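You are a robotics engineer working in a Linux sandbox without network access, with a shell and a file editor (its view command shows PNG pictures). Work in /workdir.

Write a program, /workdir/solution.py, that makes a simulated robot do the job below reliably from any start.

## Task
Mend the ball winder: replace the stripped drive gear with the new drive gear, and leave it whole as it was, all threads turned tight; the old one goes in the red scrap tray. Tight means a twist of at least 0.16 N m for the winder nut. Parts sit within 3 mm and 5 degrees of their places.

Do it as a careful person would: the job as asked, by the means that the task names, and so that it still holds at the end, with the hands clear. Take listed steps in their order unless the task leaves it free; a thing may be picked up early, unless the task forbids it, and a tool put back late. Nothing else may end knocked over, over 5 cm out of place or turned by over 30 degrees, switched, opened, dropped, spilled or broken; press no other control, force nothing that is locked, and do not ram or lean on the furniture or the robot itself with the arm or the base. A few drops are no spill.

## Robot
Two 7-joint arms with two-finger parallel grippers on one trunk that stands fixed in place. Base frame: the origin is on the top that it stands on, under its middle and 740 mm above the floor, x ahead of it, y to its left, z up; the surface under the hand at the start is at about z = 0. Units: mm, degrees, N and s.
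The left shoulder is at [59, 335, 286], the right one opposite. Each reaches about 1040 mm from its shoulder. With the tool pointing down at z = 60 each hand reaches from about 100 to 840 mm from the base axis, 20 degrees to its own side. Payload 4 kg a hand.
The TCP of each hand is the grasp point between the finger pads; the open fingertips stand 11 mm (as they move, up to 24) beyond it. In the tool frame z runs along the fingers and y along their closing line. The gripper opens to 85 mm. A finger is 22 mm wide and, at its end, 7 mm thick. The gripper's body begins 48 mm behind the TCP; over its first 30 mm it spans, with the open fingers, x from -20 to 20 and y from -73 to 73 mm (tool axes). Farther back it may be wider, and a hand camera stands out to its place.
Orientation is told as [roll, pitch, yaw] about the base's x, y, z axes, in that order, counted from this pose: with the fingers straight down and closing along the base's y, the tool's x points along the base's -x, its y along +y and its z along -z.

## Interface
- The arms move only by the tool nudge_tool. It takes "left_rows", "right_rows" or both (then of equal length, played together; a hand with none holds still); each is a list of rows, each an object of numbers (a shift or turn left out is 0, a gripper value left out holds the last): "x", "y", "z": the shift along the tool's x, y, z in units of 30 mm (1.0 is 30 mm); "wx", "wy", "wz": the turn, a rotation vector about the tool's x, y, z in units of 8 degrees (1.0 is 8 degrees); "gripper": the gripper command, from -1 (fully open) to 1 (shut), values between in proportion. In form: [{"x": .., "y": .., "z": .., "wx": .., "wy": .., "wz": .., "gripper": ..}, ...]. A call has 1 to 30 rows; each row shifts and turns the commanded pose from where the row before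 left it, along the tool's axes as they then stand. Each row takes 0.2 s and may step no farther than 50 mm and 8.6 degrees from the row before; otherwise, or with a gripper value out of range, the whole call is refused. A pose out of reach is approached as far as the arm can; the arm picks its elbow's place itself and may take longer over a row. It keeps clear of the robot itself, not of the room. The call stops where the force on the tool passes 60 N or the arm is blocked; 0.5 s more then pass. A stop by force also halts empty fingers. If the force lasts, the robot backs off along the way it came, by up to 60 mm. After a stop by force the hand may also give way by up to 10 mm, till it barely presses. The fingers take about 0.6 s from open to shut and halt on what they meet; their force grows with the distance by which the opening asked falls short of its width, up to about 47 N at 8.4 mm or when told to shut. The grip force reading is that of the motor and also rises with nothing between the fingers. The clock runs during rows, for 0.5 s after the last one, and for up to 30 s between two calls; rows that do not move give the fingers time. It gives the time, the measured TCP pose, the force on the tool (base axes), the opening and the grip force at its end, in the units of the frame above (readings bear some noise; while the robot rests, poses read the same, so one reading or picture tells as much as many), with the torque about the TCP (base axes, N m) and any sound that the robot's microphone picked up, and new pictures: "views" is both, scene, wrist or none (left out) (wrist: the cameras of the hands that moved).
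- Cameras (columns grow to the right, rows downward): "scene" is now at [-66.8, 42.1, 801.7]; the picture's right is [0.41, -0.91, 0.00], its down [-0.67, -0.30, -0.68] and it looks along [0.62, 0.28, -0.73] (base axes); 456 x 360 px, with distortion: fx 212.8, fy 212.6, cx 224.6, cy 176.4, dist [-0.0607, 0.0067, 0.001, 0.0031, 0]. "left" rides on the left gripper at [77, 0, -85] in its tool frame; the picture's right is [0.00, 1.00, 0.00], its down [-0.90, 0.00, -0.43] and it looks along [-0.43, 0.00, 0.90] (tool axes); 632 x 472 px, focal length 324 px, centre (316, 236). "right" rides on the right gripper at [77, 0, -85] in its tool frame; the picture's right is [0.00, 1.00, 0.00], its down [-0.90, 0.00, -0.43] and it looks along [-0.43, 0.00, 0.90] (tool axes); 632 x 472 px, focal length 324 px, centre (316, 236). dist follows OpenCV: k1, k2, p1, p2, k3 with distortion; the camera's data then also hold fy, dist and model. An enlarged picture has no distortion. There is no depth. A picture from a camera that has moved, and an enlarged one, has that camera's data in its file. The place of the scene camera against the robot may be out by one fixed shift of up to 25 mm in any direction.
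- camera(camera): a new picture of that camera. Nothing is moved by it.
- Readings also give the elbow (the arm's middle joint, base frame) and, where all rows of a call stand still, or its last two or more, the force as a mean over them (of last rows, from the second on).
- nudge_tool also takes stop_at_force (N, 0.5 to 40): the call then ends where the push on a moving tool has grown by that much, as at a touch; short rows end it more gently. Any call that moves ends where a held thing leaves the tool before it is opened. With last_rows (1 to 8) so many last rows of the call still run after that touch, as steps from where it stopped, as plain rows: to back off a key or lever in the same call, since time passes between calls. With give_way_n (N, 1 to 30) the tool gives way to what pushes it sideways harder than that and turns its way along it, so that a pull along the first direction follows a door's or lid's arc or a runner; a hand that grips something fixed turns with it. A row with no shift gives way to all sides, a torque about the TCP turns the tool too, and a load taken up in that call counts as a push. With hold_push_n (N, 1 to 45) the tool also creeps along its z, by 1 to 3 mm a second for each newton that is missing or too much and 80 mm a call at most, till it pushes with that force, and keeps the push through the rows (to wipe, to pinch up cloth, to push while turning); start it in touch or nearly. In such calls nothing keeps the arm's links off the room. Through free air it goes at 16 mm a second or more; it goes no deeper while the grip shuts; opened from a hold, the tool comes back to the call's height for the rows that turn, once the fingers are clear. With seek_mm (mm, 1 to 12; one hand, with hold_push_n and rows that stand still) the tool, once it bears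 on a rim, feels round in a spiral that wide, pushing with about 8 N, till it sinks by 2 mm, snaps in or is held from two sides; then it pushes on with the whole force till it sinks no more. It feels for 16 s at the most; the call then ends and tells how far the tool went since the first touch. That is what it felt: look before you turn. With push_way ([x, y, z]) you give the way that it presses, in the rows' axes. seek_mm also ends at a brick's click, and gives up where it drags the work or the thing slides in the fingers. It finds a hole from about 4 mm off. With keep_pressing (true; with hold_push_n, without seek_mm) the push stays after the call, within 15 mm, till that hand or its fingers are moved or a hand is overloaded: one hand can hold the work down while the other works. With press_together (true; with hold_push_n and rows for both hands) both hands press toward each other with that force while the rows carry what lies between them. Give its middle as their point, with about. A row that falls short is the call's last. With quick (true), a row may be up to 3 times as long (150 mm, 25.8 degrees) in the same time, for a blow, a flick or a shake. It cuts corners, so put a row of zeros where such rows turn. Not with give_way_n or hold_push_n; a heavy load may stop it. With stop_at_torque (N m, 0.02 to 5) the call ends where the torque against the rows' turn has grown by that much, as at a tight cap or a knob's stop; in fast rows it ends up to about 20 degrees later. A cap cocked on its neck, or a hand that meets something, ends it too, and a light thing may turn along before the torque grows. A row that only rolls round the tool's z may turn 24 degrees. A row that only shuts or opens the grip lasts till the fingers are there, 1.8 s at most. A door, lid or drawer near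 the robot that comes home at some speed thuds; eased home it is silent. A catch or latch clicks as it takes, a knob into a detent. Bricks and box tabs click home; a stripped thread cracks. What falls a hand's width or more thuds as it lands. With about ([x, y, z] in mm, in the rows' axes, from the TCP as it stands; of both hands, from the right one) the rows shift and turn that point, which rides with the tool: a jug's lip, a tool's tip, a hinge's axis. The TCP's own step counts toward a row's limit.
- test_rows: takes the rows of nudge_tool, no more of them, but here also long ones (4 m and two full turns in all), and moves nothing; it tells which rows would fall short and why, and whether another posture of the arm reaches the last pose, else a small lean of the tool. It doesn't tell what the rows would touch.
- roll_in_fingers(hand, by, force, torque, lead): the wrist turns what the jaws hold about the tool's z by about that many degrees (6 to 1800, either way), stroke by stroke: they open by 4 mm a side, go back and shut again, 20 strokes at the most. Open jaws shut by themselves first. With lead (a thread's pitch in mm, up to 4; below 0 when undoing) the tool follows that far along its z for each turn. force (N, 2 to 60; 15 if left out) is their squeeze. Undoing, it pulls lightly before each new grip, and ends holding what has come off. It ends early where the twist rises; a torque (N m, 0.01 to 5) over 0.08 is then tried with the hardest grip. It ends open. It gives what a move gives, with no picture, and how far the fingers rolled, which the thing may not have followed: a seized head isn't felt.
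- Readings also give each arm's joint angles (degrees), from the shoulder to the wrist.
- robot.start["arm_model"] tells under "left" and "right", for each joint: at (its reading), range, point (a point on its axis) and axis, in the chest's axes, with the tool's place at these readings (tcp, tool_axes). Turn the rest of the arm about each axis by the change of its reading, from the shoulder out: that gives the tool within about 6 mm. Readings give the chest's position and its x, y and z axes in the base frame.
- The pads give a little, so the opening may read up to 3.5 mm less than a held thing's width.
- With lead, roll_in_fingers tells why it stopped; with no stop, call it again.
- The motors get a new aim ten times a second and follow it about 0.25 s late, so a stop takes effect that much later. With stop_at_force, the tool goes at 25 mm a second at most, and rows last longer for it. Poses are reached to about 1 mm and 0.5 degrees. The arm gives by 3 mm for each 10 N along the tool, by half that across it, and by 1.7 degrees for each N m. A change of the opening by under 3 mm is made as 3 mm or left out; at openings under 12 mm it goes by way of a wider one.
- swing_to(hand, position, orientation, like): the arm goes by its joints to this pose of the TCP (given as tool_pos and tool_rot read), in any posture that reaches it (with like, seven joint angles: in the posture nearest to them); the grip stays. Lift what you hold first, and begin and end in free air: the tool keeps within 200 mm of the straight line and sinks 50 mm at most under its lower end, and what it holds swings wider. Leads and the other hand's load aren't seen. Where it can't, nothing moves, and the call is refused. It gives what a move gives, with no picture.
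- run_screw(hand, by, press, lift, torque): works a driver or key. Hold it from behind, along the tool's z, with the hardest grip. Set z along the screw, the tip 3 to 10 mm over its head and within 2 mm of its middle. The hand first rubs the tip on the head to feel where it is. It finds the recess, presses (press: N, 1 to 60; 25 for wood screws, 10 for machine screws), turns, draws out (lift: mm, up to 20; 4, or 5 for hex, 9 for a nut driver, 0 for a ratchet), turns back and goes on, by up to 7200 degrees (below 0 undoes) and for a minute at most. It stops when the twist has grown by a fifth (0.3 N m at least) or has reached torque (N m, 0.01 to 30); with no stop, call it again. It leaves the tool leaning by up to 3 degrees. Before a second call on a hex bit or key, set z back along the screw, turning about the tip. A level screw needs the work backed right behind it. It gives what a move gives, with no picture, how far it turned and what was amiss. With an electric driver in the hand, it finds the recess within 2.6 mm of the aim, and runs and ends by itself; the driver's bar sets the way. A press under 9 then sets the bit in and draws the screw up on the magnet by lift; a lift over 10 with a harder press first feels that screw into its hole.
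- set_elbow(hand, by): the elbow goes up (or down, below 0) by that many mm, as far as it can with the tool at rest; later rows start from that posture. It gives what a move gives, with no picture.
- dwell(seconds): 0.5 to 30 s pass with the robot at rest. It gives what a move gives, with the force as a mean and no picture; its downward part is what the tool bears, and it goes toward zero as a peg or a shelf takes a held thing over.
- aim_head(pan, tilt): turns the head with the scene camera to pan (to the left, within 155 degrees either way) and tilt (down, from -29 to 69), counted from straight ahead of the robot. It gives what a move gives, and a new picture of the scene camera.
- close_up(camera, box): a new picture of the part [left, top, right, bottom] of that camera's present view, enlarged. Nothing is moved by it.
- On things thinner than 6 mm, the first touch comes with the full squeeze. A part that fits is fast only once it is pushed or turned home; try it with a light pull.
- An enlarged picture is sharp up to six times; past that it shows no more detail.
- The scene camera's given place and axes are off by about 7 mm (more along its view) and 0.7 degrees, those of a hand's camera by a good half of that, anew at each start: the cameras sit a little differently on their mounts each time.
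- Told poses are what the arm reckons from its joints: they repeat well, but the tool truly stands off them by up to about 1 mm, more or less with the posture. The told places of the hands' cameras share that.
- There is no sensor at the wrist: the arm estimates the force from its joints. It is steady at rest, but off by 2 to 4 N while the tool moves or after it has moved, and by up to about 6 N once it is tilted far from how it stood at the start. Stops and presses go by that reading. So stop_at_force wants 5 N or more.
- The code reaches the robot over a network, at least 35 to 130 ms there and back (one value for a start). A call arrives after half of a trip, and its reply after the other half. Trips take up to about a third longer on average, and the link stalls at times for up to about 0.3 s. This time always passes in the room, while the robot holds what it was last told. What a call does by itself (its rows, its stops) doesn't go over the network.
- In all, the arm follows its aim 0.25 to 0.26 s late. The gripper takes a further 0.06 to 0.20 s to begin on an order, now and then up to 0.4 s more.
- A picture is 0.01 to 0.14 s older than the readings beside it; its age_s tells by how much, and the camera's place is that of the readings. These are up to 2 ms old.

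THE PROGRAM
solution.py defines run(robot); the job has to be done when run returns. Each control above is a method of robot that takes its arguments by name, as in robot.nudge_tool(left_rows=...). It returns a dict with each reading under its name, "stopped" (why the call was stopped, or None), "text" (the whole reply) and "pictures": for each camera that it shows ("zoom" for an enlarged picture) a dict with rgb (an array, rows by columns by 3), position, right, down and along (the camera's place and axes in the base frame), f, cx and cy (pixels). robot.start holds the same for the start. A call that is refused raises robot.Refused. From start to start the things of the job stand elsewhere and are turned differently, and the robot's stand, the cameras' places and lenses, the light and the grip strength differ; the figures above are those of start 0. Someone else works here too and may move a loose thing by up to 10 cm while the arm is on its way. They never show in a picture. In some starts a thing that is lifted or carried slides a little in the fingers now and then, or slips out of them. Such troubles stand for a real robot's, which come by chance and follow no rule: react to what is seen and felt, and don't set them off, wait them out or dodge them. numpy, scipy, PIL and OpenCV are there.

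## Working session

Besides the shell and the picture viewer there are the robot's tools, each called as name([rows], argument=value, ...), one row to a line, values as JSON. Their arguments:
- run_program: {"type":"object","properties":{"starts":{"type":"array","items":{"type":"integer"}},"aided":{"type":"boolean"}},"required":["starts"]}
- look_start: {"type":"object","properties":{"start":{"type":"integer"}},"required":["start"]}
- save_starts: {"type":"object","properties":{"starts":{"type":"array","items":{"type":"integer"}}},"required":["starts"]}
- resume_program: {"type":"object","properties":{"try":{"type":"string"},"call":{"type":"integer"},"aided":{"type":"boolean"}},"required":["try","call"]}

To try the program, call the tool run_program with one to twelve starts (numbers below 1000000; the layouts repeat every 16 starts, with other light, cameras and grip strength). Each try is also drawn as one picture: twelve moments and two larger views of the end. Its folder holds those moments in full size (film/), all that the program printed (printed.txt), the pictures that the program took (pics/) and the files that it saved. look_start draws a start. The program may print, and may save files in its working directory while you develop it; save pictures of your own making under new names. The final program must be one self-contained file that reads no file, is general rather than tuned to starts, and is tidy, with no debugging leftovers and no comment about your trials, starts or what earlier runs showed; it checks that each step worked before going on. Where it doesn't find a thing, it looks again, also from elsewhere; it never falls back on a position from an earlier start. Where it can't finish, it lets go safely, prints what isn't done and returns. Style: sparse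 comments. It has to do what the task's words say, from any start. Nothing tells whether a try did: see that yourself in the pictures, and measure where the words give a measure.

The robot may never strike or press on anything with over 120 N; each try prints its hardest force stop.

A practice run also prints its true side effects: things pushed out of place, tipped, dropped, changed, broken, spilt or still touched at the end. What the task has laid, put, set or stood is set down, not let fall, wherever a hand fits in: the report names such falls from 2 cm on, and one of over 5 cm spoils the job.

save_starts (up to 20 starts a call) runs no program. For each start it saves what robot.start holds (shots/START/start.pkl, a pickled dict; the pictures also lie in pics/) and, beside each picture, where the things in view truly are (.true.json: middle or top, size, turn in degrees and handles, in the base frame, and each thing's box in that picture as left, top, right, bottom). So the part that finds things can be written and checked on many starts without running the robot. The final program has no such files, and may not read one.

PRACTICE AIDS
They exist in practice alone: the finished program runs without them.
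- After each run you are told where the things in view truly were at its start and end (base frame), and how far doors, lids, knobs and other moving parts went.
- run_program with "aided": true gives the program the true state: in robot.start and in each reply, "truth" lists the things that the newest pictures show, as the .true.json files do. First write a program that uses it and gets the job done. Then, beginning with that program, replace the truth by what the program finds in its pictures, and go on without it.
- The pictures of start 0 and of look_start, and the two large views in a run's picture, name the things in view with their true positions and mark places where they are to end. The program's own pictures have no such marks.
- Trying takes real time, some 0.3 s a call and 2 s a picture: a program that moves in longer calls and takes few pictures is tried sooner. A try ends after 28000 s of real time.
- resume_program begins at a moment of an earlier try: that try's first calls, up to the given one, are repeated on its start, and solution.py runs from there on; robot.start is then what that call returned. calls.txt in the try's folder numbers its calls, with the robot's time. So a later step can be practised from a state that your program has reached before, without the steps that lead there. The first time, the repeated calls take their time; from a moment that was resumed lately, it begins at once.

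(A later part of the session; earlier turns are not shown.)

```bash
cd /workdir && cat src/c_see.py src/d_arm.py
```

```text
# ---------------------------------------------------------------- pictures

TONE_AXES = np.array([[1, 0, 1 / 3], [-1, -1, 1 / 3], [0, 1, 1 / 3]], np.float32)
# Log red/green and blue/green against the mat, from pale to deep, and the spread about that line.
PAINTS = {
    MAT: ((0.0, 0.0), (0.01, -0.01), 0.045), TEAL: ((-0.28, 0.0), (-1.4, 0.0), 0.09),
    RED: ((0.8, -0.16), (1.4, -0.25), 0.12), YELLOW: ((0.19, -0.56), (0.3, -0.8), 0.07),
    WHITE: ((0.07, -0.03), (0.1, -0.09), 0.05), WOOD: ((0.21, -0.3), (0.34, -0.48), 0.06),
    BROWN: ((0.27, -0.16), (0.48, -0.35), 0.06), BRASS: ((0.06, -0.35), (0.47, -1.4), 0.13),
}


class Light:
    """How well picture tones agree with each paint, given the mat's tone."""

    def __init__(self, mat=(-0.08, 0.02, 4.5), doubt=0.09):
        self.mat, self.doubt = np.array(mat, np.float32), doubt

    def agree(self, tones, paint):
        pale, deep, spread = PAINTS[paint]
        hue, line = tones[..., :2] - self.mat[:2] - pale, np.subtract(deep, pale)
        off = hue - np.clip(hue @ line / (line @ line), 0, 1)[..., None] * line
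        match = np.exp(-0.5 * (off ** 2).sum(-1) / (spread ** 2 + self.doubt ** 2))
        bright = np.clip((tones[..., 2] - self.mat[2] - 0.1) / 0.3, 0, 1)
        if paint == WHITE:
            match = np.where(tones[..., 2] > 5.45, 1, match * bright)
        return match.astype(np.float32)


class View:
    """A picture with its camera pose (x right, y down, z along)."""

    def __init__(self, picture, camera):
        self.rgb = picture['rgb'].astype(np.float32)
        self.tones = np.log(cv2.GaussianBlur(self.rgb, (0, 0), 1.2) + 6) @ TONE_AXES
        self.f, self.centre = picture['f'], np.array([picture['cx'], picture['cy']]) - 0.5
        self.camera = camera
        self.size = np.array(self.rgb.shape[1::-1])

    def project(self, points):
        local = carry(inv(self.camera), points)
        depth = np.maximum(local[..., 2], 1.0)
        return self.centre + self.f * local[..., :2] / depth[..., None], depth

    def ground(self, pixels, z):
        rays = np.c_[(pixels - self.centre) / self.f, np.ones(len(pixels))] @ self.camera[:3, :3].T
        return self.camera[:3, 3] + rays * ((z - self.camera[2, 3]) / np.minimum(rays[:, 2:], -1e-3))

    def holds(self, pixels, border=3):
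        return np.all((pixels > border) & (pixels < self.size - 1 - border), axis=-1)

    def sample(self, image, pixels):
        at = pixels.astype(np.float32).reshape(len(pixels), -1, 2)
        return cv2.remap(image, at, None, cv2.INTER_LINEAR, borderMode=cv2.BORDER_REPLICATE).reshape(pixels.shape[:-1] + image.shape[2:])


def hidden(points, eye, solids, slack=0.7):
    """Whether a solid lies between each point and the eye."""
    out = np.zeros(len(points), bool)
    for planes in solids:
        near = points @ planes[:, :3].T + planes[:, 3] + slack
        far = planes[:, :3] @ eye + planes[:, 3] + slack
        rows = np.flatnonzero(~np.any((near > 0) & (far > 0), axis=1))
        near = near[rows]
        cut = near / np.where(np.abs(near - far) < 1e-9, 1e-9, near - far)
        out[rows] |= np.where(near > 0, cut, 0).max(1) < np.where(far > 0, cut, 1).min(1)
    return out


def outline(shape, T, view, solids, pitch=3.0):
    """The edges of a shape that show in a view: points, pixels, image normals and weights."""
    eye = carry(inv(T), view.camera[:3, 3])
    at, along, n1, n2 = (shape.edges[:, k:k + 3] for k in (0, 3, 6, 9))
    ray = unit(at - eye)
    front1, front2 = (n1 * ray).sum(1) < 0, (n2 * ray).sum(1) < 0
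    rim = front1 != front2
    keep = rim | (front1 & front2 & ((n1 * n2).sum(1) < 0.85))
    edges, ray, rim, middle = shape.edges[keep], ray[keep], rim[keep], unit(n1 + n2)[keep]
    across = unit(np.cross(edges[:, 3:6], ray))
    across *= np.sign((across * middle).sum(1, keepdims=True))
    points = carry(T, edges[:, :3] + edges[:, 12:13] * np.where(rim[:, None], across, middle))
    pixels, depth = view.project(points)
    tangent = view.project(points + 0.1 * edges[:, 3:6] @ T[:3, :3].T)[0] - pixels
    length = np.linalg.norm(tangent, axis=1) * 10 * edges[:, 13]
    stride = np.maximum(1, np.round(pitch / np.maximum(length, 0.2)))
    keep = view.holds(pixels) & (depth > 30) & (np.arange(len(points)) % stride == 0)
    keep[keep] = ~hidden(points[keep], view.camera[:3, 3], solids)
    weight = np.minimum(length * stride / pitch, 2.0) * np.where(rim, 1.0, 0.5)
    return points[keep], pixels[keep], unit(tangent[keep])[:, ::-1] * [1, -1], weight[keep]


def contrasts(view, pixels, normals, reach, count=4):
    """Offsets and strengths (0..1) of the strongest picture edges along each normal."""
    offsets = np.arange(-reach - 2, reach + 2.01, 0.5)
    line = pixels[:, None] + offsets[:, None] * normals[:, None]
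    side = normals[:, None, ::-1] * [1.0, -1.0]
    left, middle, right = (view.sample(view.rgb, line + k * side) for k in (-1, 0, 1))
    profile = (left + middle + right) / 3
    slope = np.linalg.norm(ndimage.gaussian_filter1d(profile, 1.6, axis=1, order=1), axis=2) * 2
    skew = np.linalg.norm(ndimage.gaussian_filter1d(right - left, 1.6, axis=1), axis=2) / 2
    a, b, c = slope[:, :-2], slope[:, 1:-1], slope[:, 2:]
    clear = np.maximum(b - 0.7 * skew[:, 1:-1], 0) ** 2
    level = 2.0 + 0.03 * profile.mean(2)[:, 1:-1]
    strength = np.where((b > a) & (b >= c), clear / (clear + level ** 2) * np.minimum(b / 40 + 0.5, 1), 0)
    where = offsets[1:-1] + 0.25 * (a - c) / np.minimum(a - 2 * b + c, -1e-6)
    best = np.argsort(-strength, axis=1)[:, :count]
    return np.take_along_axis(where, best, 1), np.take_along_axis(strength, best, 1)


class Fit:
    def __init__(self, T, score=0.0, seen=0.0, information=np.zeros((6, 6))):
        self.T, self.score, self.seen, self.information = T, score, seen, information


def fit(shape, T, views, others, spread, reach=4.0, frame=None, start=None):
    """Align a shape's edges with the views. `spread` is the doubt about T (mm, degrees) in `frame`."""
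    frame = T if frame is None else frame
    prior = np.diag(1.0 / np.square(spread))
    now = T if start is None else start
    result = Fit(now)
    for width in (reach, max(reach / 2.5, 1.0), 0.9):
        solids = np.r_[others, shape.solids @ inv(now)]
        lever = now @ inv(T) @ frame
        rows = []
        for view in views:
            points, pixels, normals, weight = outline(shape, now, view, solids)
            if len(points) < 5:
                continue
            local = carry(inv(view.camera), points)
            scale = view.f / local[:, 2]
            grad = np.c_[normals, -(normals * local[:, :2]).sum(1) / local[:, 2]] @ view.camera[:3, :3].T @ lever[:3, :3]
            jacobian = np.c_[grad, np.radians(np.cross(carry(inv(lever), points), grad))]
            span = np.clip(np.ceil(width * np.median(scale)), 3, 40)
            where, strength = contrasts(view, pixels, normals, span, 4 if span < 12 else 7)
            rows.append((jacobian, np.pad(where / scale[:, None], ((0, 0), (0, 7 - where.shape[1]))),
                         np.pad(strength, ((0, 0), (0, 7 - where.shape[1]))), weight, np.hypot(0.4 / scale, 0.15)))
        if not rows:
            return Fit(now)
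        jacobian, where, strength, weight, noise = (np.concatenate(r) for r in zip(*rows))
        weight = weight / max(1.0, weight.sum() / 60)
        offset = twist_of(inv(frame) @ lever)
        x = np.zeros(6)
        for blur in np.geomspace(width / 2, width / 5, 6):
            sigma = np.hypot(noise, blur)
            likely = strength * np.exp(-0.5 * ((where - (jacobian @ x)[:, None]) / sigma[:, None]) ** 2)
            share = likely / (likely.sum(1, keepdims=True) + 0.12)
            trust = weight / sigma ** 2
            information = jacobian.T @ (jacobian * (trust * share.sum(1))[:, None])
            x = np.linalg.solve(information + prior, jacobian.T @ (trust * (share * where).sum(1)) - prior @ offset)
        now = lever @ twist(x) @ inv(lever) @ now
        seen = sum(r[3].sum() for r in rows)
        result = Fit(now, float(weight @ likely.max(1) / weight.sum()), seen, information)
    return result


def best_fit(shape, starts, views, others, spread, reach=4.0):
    return max((fit(shape, T, views, others, spread, reach) for T in starts), key=lambda found: found.score)


def agreement(shape, T, view, solids):
    """How well a shape's edges lie on picture edges as it stands."""
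    points, pixels, normals, weight = outline(shape, T, view, solids)
    if len(points) < 5:
        return 0.0
    scale = view.f / view.project(points)[1]
    where, strength = contrasts(view, pixels, normals, 3)
    return float(weight @ (strength * np.exp(-0.5 * (where / np.hypot(0.5, 0.15 * scale)[:, None]) ** 2)).max(1) / weight.sum())


def paint_match(shape, T, view, others, light):
    """Mean agreement of a shape's visible surface with its paints, and the share of it that is in sight."""
    rows = np.flatnonzero(shape.paint >= 0)
    rows = rows[::max(1, len(rows) // 500)]
    points, eye = carry(T, shape.skin[rows, :3]), view.camera[:3, 3]
    facing = ((shape.skin[rows, 3:] @ T[:3, :3].T) * unit(eye - points)).sum(1) > 0.2
    facing &= ~hidden(points, eye, shape.solids @ inv(T))
    pixels = view.project(points)[0]
    seen = facing & view.holds(pixels) & ~hidden(points, eye, others)
    if seen.sum() < 5:
        return 0.0, 0.0
    tones, paint = view.sample(view.tones, pixels[seen]), shape.paint[rows[seen]]
    return sum(light.agree(tones[paint == p], p).sum() for p in set(paint)) / seen.sum(), seen.sum() / facing.sum()


def colour_search(shape, rest, view, light, blind, level, allowed, yaws, keep=3):
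    """Likely poses, by colour alone, of a shape that rests as `rest` on a surface at height `level`."""
    skin, normals = carry(rest, shape.skin[:, :3]), shape.skin[:, 3:] @ rest[:3, :3].T
    shown = (shape.paint >= 0) & (normals[:, 2] > -0.1) & ~hidden(skin, UP * 400, shape.solids @ inv(rest))
    groups = [(p, skin[shown & (shape.paint == p)]) for p in set(shape.paint[shown])]
    groups = [(p, points[np.linspace(0, len(points) - 1, 50).astype(int)]) for p, points in groups if len(points) > 15]
    maps = {p: light.agree(view.tones, p) for p, _ in groups}
    rim = skin[ConvexHull(skin[:, :2]).vertices]
    middle = np.r_[(rim.min(0) + rim.max(0))[:2] / 2, 0]
    sides = np.roll(rim, -1, 0) - rim
    along = np.r_[0, np.cumsum(np.linalg.norm(sides[:, :2], axis=1))]
    at = np.linspace(0, along[-1], 40, endpoint=False)
    k = np.searchsorted(along, at, 'right') - 1
    halo = rim[k] + sides[k] * ((at - along[k]) / np.diff(along)[k])[:, None] + 7 * unit(np.cross(sides[k], UP))
    own = np.max(list(maps.values()), axis=0)
    step = np.clip(along[-1] / 70, 3, 9)
    seeds = view.ground(np.argwhere((own[::2, ::2] > 0.5) & ~blind[::2, ::2])[:, ::-1] * 2.0, level + skin[shown, 2].mean())
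    seeds = np.unique((seeds[allowed(seeds)][:, :2] / step).round(), axis=0) * step
    if not len(seeds):
        return []
    seeds = seeds[::1 + len(seeds) * len(yaws) // 40000]
    seeds = np.c_[seeds, np.full(len(seeds), level)]

    def mean(image, points, yaw):
        pixels = view.project(seeds[:, None] + (points - middle) @ turned(UP * yaw).T)[0]
        return np.where(view.holds(pixels, 0), view.sample(image, pixels), 0.3).mean(1)

    own, maps = np.where(blind, 0.3, own), {p: np.where(blind, 0.3, image) for p, image in maps.items()}
    scores = np.array([np.mean([mean(maps[p], points, yaw) for p, points in groups], axis=0) - 0.6 * mean(own, halo, yaw)
                       for yaw in yaws])
    found = []
    for flat in np.argsort(-scores, axis=None)[:400]:
        i, j = np.unravel_index(flat, scores.shape)
        T = upright(seeds[j], yaws[i]) @ pose(-middle) @ rest
        if scores[i, j] > 0.15 and len(found) < keep and not any(near(T, other, 2.5 * step, 20) for _, other in found):
            found.append((scores[i, j], T))
    return found


# ---------------------------------------------------------------- the arm

class Slipped(Exception):
    """The held part has left the fingers."""


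class Hindered(Exception):
    """A step has failed; it may be tried afresh."""


class Unfinished(Exception):
    """The job cannot be taken further."""


def hand_turn(yaw, lean=0.0):
    """Tool rotation at this yaw, with the fingers swung toward the camera's side by `lean`."""
    return turned(UP * yaw) @ turned((0, lean, 0)) @ TOOL_DOWN


def camera_pose(picture):
    return pose(picture['position'], np.c_[picture['right'], picture['down'], picture['along']])


def jaw_command(width):
    return {'gripper': float(np.clip(1 - 2 * width / 85, -1, 1))}


class Arm:
    def __init__(self, robot):
        self.robot, self.reply = robot, robot.start
        model = robot.start['arm_model']['left']
        joints = np.array(model['point'])
        self.shoulder = joints[1] + robot.start['chest position']
        self.span = np.linalg.norm(joints[3] - joints[1]) + np.linalg.norm(joints[5] - joints[3])
        self.wrist = np.linalg.norm(joints[5] - model['tcp'])
        self.mount = inv(self.pose) @ camera_pose(robot.start['pictures']['left'])
        self.holding = False

    @property
    def pose(self):
        rot = Rotation.from_euler('xyz', self.reply['left_tool_rot'], degrees=True).as_matrix()
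        return pose(self.reply['left_tool_pos'], rot @ TOOL_DOWN)

    @property
    def width(self):
        return int(np.clip(round(self.reply['left_grip_width']), 0, 85))

    def azimuth(self, point):
        return heading(point - self.shoulder)

    def roll(self, T):
        """The hand's turn from the middle of the last joint's range."""
        return wrap(heading(T[:3, 1]) + 90 - self.azimuth(T[:3, 3]))

    def slack(self, T):
        """How much farther the arm could stretch at this pose."""
        return self.span - np.linalg.norm(T[:3, 3] - self.wrist * T[:3, 2] - self.shoulder)

    def reaches(self, T):
        return 14 < self.slack(T) < 420 and abs(self.roll(T)) < 160

    def line(self, A, B, step=35.0, turn=8.0):
        """Poses from A to B, turning the way that the wrist can."""
        yaws = [self.roll(T) + self.azimuth(T[:3, 3]) for T in (A, B)]
        leans = [turned(-UP * yaw) @ T[:3, :3] for yaw, T in zip(yaws, (A, B))]
        swing, shift = turn_of(leans[0].T @ leans[1]), B[:3, 3] - A[:3, 3]
        count = int(np.ceil(max(np.linalg.norm(shift) / step, (abs(yaws[1] - yaws[0]) + np.linalg.norm(swing)) / turn, 1e-6)))
        return [pose(A[:3, 3] + s * shift, turned(UP * (yaws[0] + s * (yaws[1] - yaws[0]))) @ leans[0] @ turned(s * swing))
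                for s in np.arange(1, count + 1) / count]

    def take(self, reply):
        self.reply = reply
        if self.holding and ('left the tool' in (reply['stopped'] or '') or reply['left_grip_width'] < 6):
            self.holding = False
            raise Slipped
        return reply

    def send(self, rows, **options):
        """Play rows; tells whether they ran without a stop."""
        for k in range(0, len(rows), 30):
            if self.take(self.robot.nudge_tool(left_rows=rows[k:k + 30], **options))['stopped']:
                return False
        return True

    def follow(self, poses, **options):
        rows = []
        for A, B in zip([self.pose] + poses, poses):
            step = twist_of(inv(A) @ B) / [30, 30, 30, 8, 8, 8]
            rows.append(dict(zip(('x', 'y', 'z', 'wx', 'wy', 'wz'), map(float, step))))
        return self.send(rows, **options)

    def move(self, goal, step=35.0, **options):
        return self.follow(self.line(self.pose, goal, step), **options)

    def rise(self, by, step=20.0, **options):
        return self.move(shifted(self.pose, UP * by), step, **options)

    def settle(self, goal, tolerance=0.35):
        for _ in range(3):
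            if near(self.pose, goal, tolerance, 0.3):
                break
            self.follow(self.line(self.pose, goal, 10) + [goal])

    def jaws(self, width):
        if width:
            self.holding = False
        self.send([jaw_command(width)])

    def picture(self, box=None):
        if box is None:
            return self.take(self.robot.camera(camera='left'))['pictures']['left']
        return self.take(self.robot.close_up(camera='left', box=[float(v) for v in box]))['pictures']['zoom']

    def gaze(self, target, distance, yaw, lean):
        """A tool pose within reach that shows `target` above the fingers in the picture."""
        outward = np.cross(turned(UP * self.azimuth(target))[:, 0], UP)
        offset = carry(self.mount, distance * unit(np.array([0, -0.15, 1])))
        for extra in range(0, 60, 6):
            rot = turned(outward * extra) @ hand_turn(yaw, lean)
            T = pose(target - rot @ offset, rot)
            if self.reaches(T):
                return T
        return None
```

```bash
cd /workdir && cat src/e_bench.py
```

```text
# ---------------------------------------------------------------- what lies where

BOARD = np.array([[-400.0, -95.0], [400.0, 230.0]])
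GRID_CORNER, GRID_CELLS, CELL = np.array([-600.0, -320.0]), (300, 200), 4.0
CONVINCING = 0.36


class Part:
    """A thing on the bench. Seat, entry, clear and park are given in the frame of the winder's base.

    entry is the height of the foot where the close fit begins, clear where it is free of all pins.
    The pads take the part at x = hold, no lower than floor; period is its symmetry about the vertical.
    """

    def __init__(self, name, shape, seat=None, entry=0.0, clear=0.0, park=None,
                 width=0.0, hold=0.0, floor=0.0, lean=0.0, period=360, flats=False):
        self.name, self.shape, self.entry, self.clear, self.park = name, shape, entry, clear, park
        self.width, self.hold, self.floor, self.lean, self.period, self.flats = width, hold, floor, lean, period, flats
        self.seat = None if seat is None else pose(seat)
        self.mounted = False
        self.T = None

    def points(self, count=400):
        return self.shape.skin[::max(1, len(self.shape.skin) // count), :3]


class Bench:
    def __init__(self, arm):
        self.arm, self.light, self.correction = arm, Light(), np.eye(4)
        gear = dict(seat=(GEAR_X, 0, 20), entry=81, clear=85, park=(-60, 150), width=24, floor=12.5, period=90)
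        self.old = Part('stripped drive gear', gear_shape(YELLOW), **gear)
        self.new = Part('new drive gear', gear_shape(WHITE), lean=35, **gear)
        self.bridge = Part('bridge', bridge_shape(), (0, 0, 40), 54, 85, (-240, 150), 42, floor=2, flats=True)
        self.crank = Part('crank', crank_shape(), (GEAR_X, 0, 54), 66, 81, (-45, 185), 30, -15, 2, flats=True)
        self.nut = Part('nut', nut_shape(), (GEAR_X, 0, 67), 81, 81, (-30, 115), 27.5, floor=3, period=90)
        self.bobbin = Part('bobbin', bobbin_shape(), (PINION_X, 0, 54), 85, 85, (85, 150), 37, floor=38, lean=25, period=90)
        self.base = Part('base', base_shape(), (0, 0, 0))
        self.pinion = Part('pinion', pinion_shape(), (PINION_X, 0, 20), period=90)
        self.tray = Part('scrap tray', tray_shape(), period=90)
        self.parts = [self.base, self.pinion, self.old, self.bridge, self.crank, self.nut, self.bobbin, self.new, self.tray]
        self.square = square_shape()
        self.home = None
        self.held, self.grip = None, None

    def others(self, *left_out):
        return [p for p in self.parts if p.T is not None and p not in left_out]

    def blockers(self, *left_out):
        hand = hand_solids(self.arm.width)[:-1] @ inv(self.arm.pose)
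        return np.concatenate([hand] + [p.shape.solids @ inv(p.T) for p in self.others(*left_out)])

    def winder(self):
        members = [p for p in self.parts if p.mounted]
        shape = Shape()
        for p in members:
            shape.join(p.shape, inv(self.base.T) @ p.T)
        return shape, members

    def put_winder(self, T):
        change = T @ inv(self.base.T)
        for p in self.parts:
            if p.mounted:
                p.T = change @ p.T

    def on_board(self, points, margin=0.0):
        flat = carry(inv(self.home), points)[..., :2]
        return np.all((flat > BOARD[0] + margin) & (flat < BOARD[1] - margin), axis=-1)

    def heights(self, margin, *left_out):
        """A function that gives the height of whatever stands within `margin` of each point."""
        def cells(points):
            index = ((carry(inv(self.home), points)[..., :2] - GRID_CORNER) / CELL).astype(int)
            return tuple(np.moveaxis(np.clip(index, 0, np.array(GRID_CELLS) - 1), -1, 0))

        grid = np.full(GRID_CELLS, self.home[2, 3])
        grid[:, :int((BOARD[0, 1] - 45 - GRID_CORNER[1]) / CELL)] += 150
        for p in self.others(*left_out):
            points = carry(p.T, p.shape.skin[:, :3])
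            np.maximum.at(grid, cells(points), points[:, 2])
        grid = ndimage.maximum_filter(grid, 2 * int(round(margin / CELL)) + 1)
        return lambda points: grid[cells(points)]

    def touches(self, tool, width, *left_out, margin=2.0):
        """Whether the hand at this pose would touch the mat or a part."""
        if carry(tool, hand_points(width))[:, 2].min() < self.home[2, 3] + 1:
            return True
        points = np.concatenate([carry(inv(tool) @ p.T, p.shape.skin[:, :3]) for p in self.others(*left_out)])
        for piece, planes in zip(hand_pieces(width), hand_solids(width)):
            close = points[np.all((points > piece.min(0) - margin) & (points < piece.max(0) + margin), axis=1)]
            if np.any((close @ planes[:, :3].T + planes[:, 3]).max(1) < margin):
                return True
        return False

    def look(self, *details):
        """A picture from the hand, and an enlarged one round each (point, radius)."""
        picture = self.arm.picture()
        views = [View(picture, camera_pose(picture) @ self.correction)]
        for point, radius in details:
            pixel, depth = views[0].project(point)
            half = views[0].size / 2 / np.clip(depth * views[0].size[1] / (2 * radius * views[0].f), 1.2, 5)
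            middle = np.clip(pixel, half, views[0].size - half)
            picture = self.arm.picture(np.r_[middle - half, middle + half])
            views.append(View(picture, camera_pose(picture) @ self.correction))
        if self.held:
            self.held.T = self.arm.pose @ self.grip
        return views

    def blind(self, view):
        """The pixels that the hand and its load cover."""
        rows, columns = np.mgrid[0:view.size[1]:4, 0:view.size[0]:4]
        rays = np.c_[(np.c_[columns.ravel(), rows.ravel()] - view.centre) / view.f, np.ones(rows.size)]
        solids = self.blockers(*(p for p in self.parts if p is not self.held))
        mask = hidden(carry(view.camera, rays * 400), view.camera[:3, 3], solids, -1.5).reshape(rows.shape)
        return cv2.resize(mask.astype(np.uint8), tuple(view.size), interpolation=cv2.INTER_NEAREST) > 0

    # ---- the winder

    def find_winder(self, view, around):
        for p in self.parts[:7]:
            p.T, p.mounted = p.seat, True
        shape, members = self.winder()
        guesses = colour_search(shape, np.eye(4), view, self.light, self.blind(view), 10.0,
                                lambda points: np.linalg.norm((points - around)[:, :2], axis=1) < 130, range(0, 360, 6))
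        if guesses:
            found = best_fit(shape, [T for _, T in guesses], [view], self.blockers(*members), (12, 12, 15, 0.5, 0.5, 5), 14)
            if found.score > 0.3:
                self.put_winder(found.T)
                self.home = upright(found.T[:3, 3], yaw_of(found.T))
                return True
        return False

    def calibrate(self, shots, reach):
        """Solve for the camera's mount and the winder's place from (view, told camera, hand solids) shots."""
        shape, _ = self.winder()
        seen = []
        for view, told, hand in shots:
            view.camera = told @ self.correction
            found = fit(shape, self.home, [view], hand, (6, 6, 6, 0.7, 0.7, 0.7), reach)
            if found.score > 0.3:
                doubt = np.linalg.inv(found.information + 0.01 * np.eye(6)) + np.diag([0.35] * 3 + [0.07] * 3) ** 2
                seen.append((told, inv(view.camera) @ found.T, np.linalg.inv(np.linalg.cholesky(doubt))))

        def misfit(x):
            errors = [scale @ twist_of(inv(upright(x[6:9], x[9])) @ told @ twist(x[:6]) @ relative) for told, relative, scale in seen]
            return np.concatenate(errors + [x[:6] / [4, 4, 4, 0.45, 0.45, 0.45]])

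        x = least_squares(misfit, np.r_[twist_of(self.correction), self.home[:3, 3], yaw_of(self.home)], loss='soft_l1', f_scale=2).x
        self.correction, self.home = twist(x[:6]), upright(x[6:9], x[9])
        self.put_winder(self.home)
        return len(seen)

    def sample_mat(self, views):
        grid = np.mgrid[-380:380:10, 90:215:10, 0:1].reshape(3, -1).T
        points, tones = carry(self.home, grid), []
        for view in views:
            pixels = view.project(points)[0]
            tones.append(view.sample(view.tones, pixels)[view.holds(pixels) & (pixels[:, 1] < 0.55 * view.size[1])])
        self.light = Light(np.median(np.concatenate(tones), axis=0), 0.02)

    def track_winder(self, views):
        shape, members = self.winder()
        found = fit(shape, self.home, views, self.blockers(*members), (1.2, 1.2, 0.5, 0.08, 0.08, 0.3), 3.5, start=self.base.T)
        if found.score > 0.25:
            self.put_winder(found.T)
        return found.score > 0.25

    # ---- single parts

    def is_gear(self, part):
        return part in (self.old, self.new)

    def match(self, part, starts, views, spread, reach):
        if self.is_gear(part):
            starts = [T @ upright((0, 0, 0), yaw) for T in starts for yaw in (0, -2, 2)]
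        if part is self.nut:
            spread = (*spread[:5], 0.05)
        return best_fit(part.shape, starts, views, self.blockers(part), spread, reach)

    def convinces(self, part, found, views):
        paint, share = paint_match(part.shape, found.T, views[0], self.blockers(part), self.light)
        return found.score > CONVINCING and found.seen > 25 and (paint > 0.3 or share < 0.15 or found.score > 0.55)

    def square_up(self, part, views):
        """The teeth tell a gear's turn only within a tooth; its square tells the rest."""
        others, scores = self.blockers(part), []
        turns = [part.T @ upright((0, 0, 0), 6 * k) for k in range(-7, 8)]
        for T in turns:
            solids = np.r_[others, part.shape.solids @ inv(T)]
            scores.append(agreement(self.square, T, views[-1], solids))
        scores[7] += 0.03
        part.T = turns[int(np.argmax(scores))]

    def flat(self, T, level=0.0):
        return upright((T[0, 3], T[1, 3], self.home[2, 3] + level), yaw_of(T))

    def measure(self, part, views, reach=4.0):
        """Refine the pose of a part that is about where it is believed to be; tells whether it is."""
        if part.mounted:
            self.track_winder(views)
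        spread = (1.5, 1.5, 2, 1.5, 1.5, 3) if part.mounted or tilt_of(part.T) > 2 else (4, 4, 0.6, 0.15, 0.15, 4)
        found = self.match(part, [part.T], views, spread, reach)
        if not self.convinces(part, found, views):
            return False
        part.T = found.T
        if part is self.new and len(views) > 1:
            self.square_up(part, views)
        return True

    def search(self, part, views):
        """Look for a part anywhere on the board."""
        yaws = range(0, part.period, 6) if part.flats or part is self.tray else [0]
        guesses = colour_search(part.shape, np.eye(4), views[0], self.light, self.blind(views[0]), self.home[2, 3],
                                lambda points: self.on_board(points, -40), yaws)
        for _, T in guesses:
            turns = (0, 22, 45, 68) if part is self.bobbin else (0,)
            found = self.match(part, [T @ upright((0, 0, 0), yaw) for yaw in turns], views, (6, 6, 1, 0.2, 0.2, 10), 9)
            found = self.match(part, [self.flat(found.T)], views, (3, 3, 0.8, 0.2, 0.2, 3), 3)
            if self.convinces(part, found, views):
                part.T, part.mounted = found.T, False
                return True
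        return False

    def track_held(self, views):
        """Measure how the held part sits in the fingers; tells whether it was recognised."""
        part, tool = self.held, self.arm.pose
        pads = tool @ pose((0, 0, fingertip(part.width) - 8))
        others, before = self.blockers(part), part.T
        loose = (2.5, 0.5, 2.5, 0.5, 3, 0.5 if part.flats or part is self.nut else 2)
        found = fit(part.shape, before, views, others, loose, 3.5, pads)
        if found.score < 0.5 or not near(found.T, before, 1.0, 1.0):
            slides = [pads @ twist(np.array([0, 0, 0, 0, turn, 0.0])) @ inv(pads) @ shifted(before, -UP * drop)
                      for turn in (0, -5, 5, -11, 11, -18, 18) for drop in (0, 5)]
            wide = (5, 0.5, 5, 0.7, 10, loose[5])
            found = max([found] + [fit(part.shape, before, views, others, wide, 5, pads, T) for T in slides], key=lambda f: f.score)
        if found.score < 0.3:
            return False
        part.T = found.T
        if part is self.new and len(views) > 1:
            self.square_up(part, views)
        self.grip = inv(tool) @ part.T
        return True

    def mat_is_free(self, part, T, view):
        """Whether the mat shows bare all round the place where a part is to lie."""
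        skin = part.shape.skin[:, :2]
        low, high = skin.min(0) - 12, skin.max(0) + 12
        points = carry(T, np.mgrid[low[0]:high[0]:5, low[1]:high[1]:5, 0:1].reshape(3, -1).T)
        pixels = view.project(points)[0]
        seen = view.holds(pixels) & self.on_board(points, 4) & ~hidden(points, view.camera[:3, 3], self.blockers(), -2)
        if seen.sum() < 10:
            return True
        tones = view.sample(view.tones, pixels[seen])
        return np.mean(np.max([self.light.agree(tones, p) for p in PAINTS if p != MAT], axis=0) > 0.7) < 0.08
```

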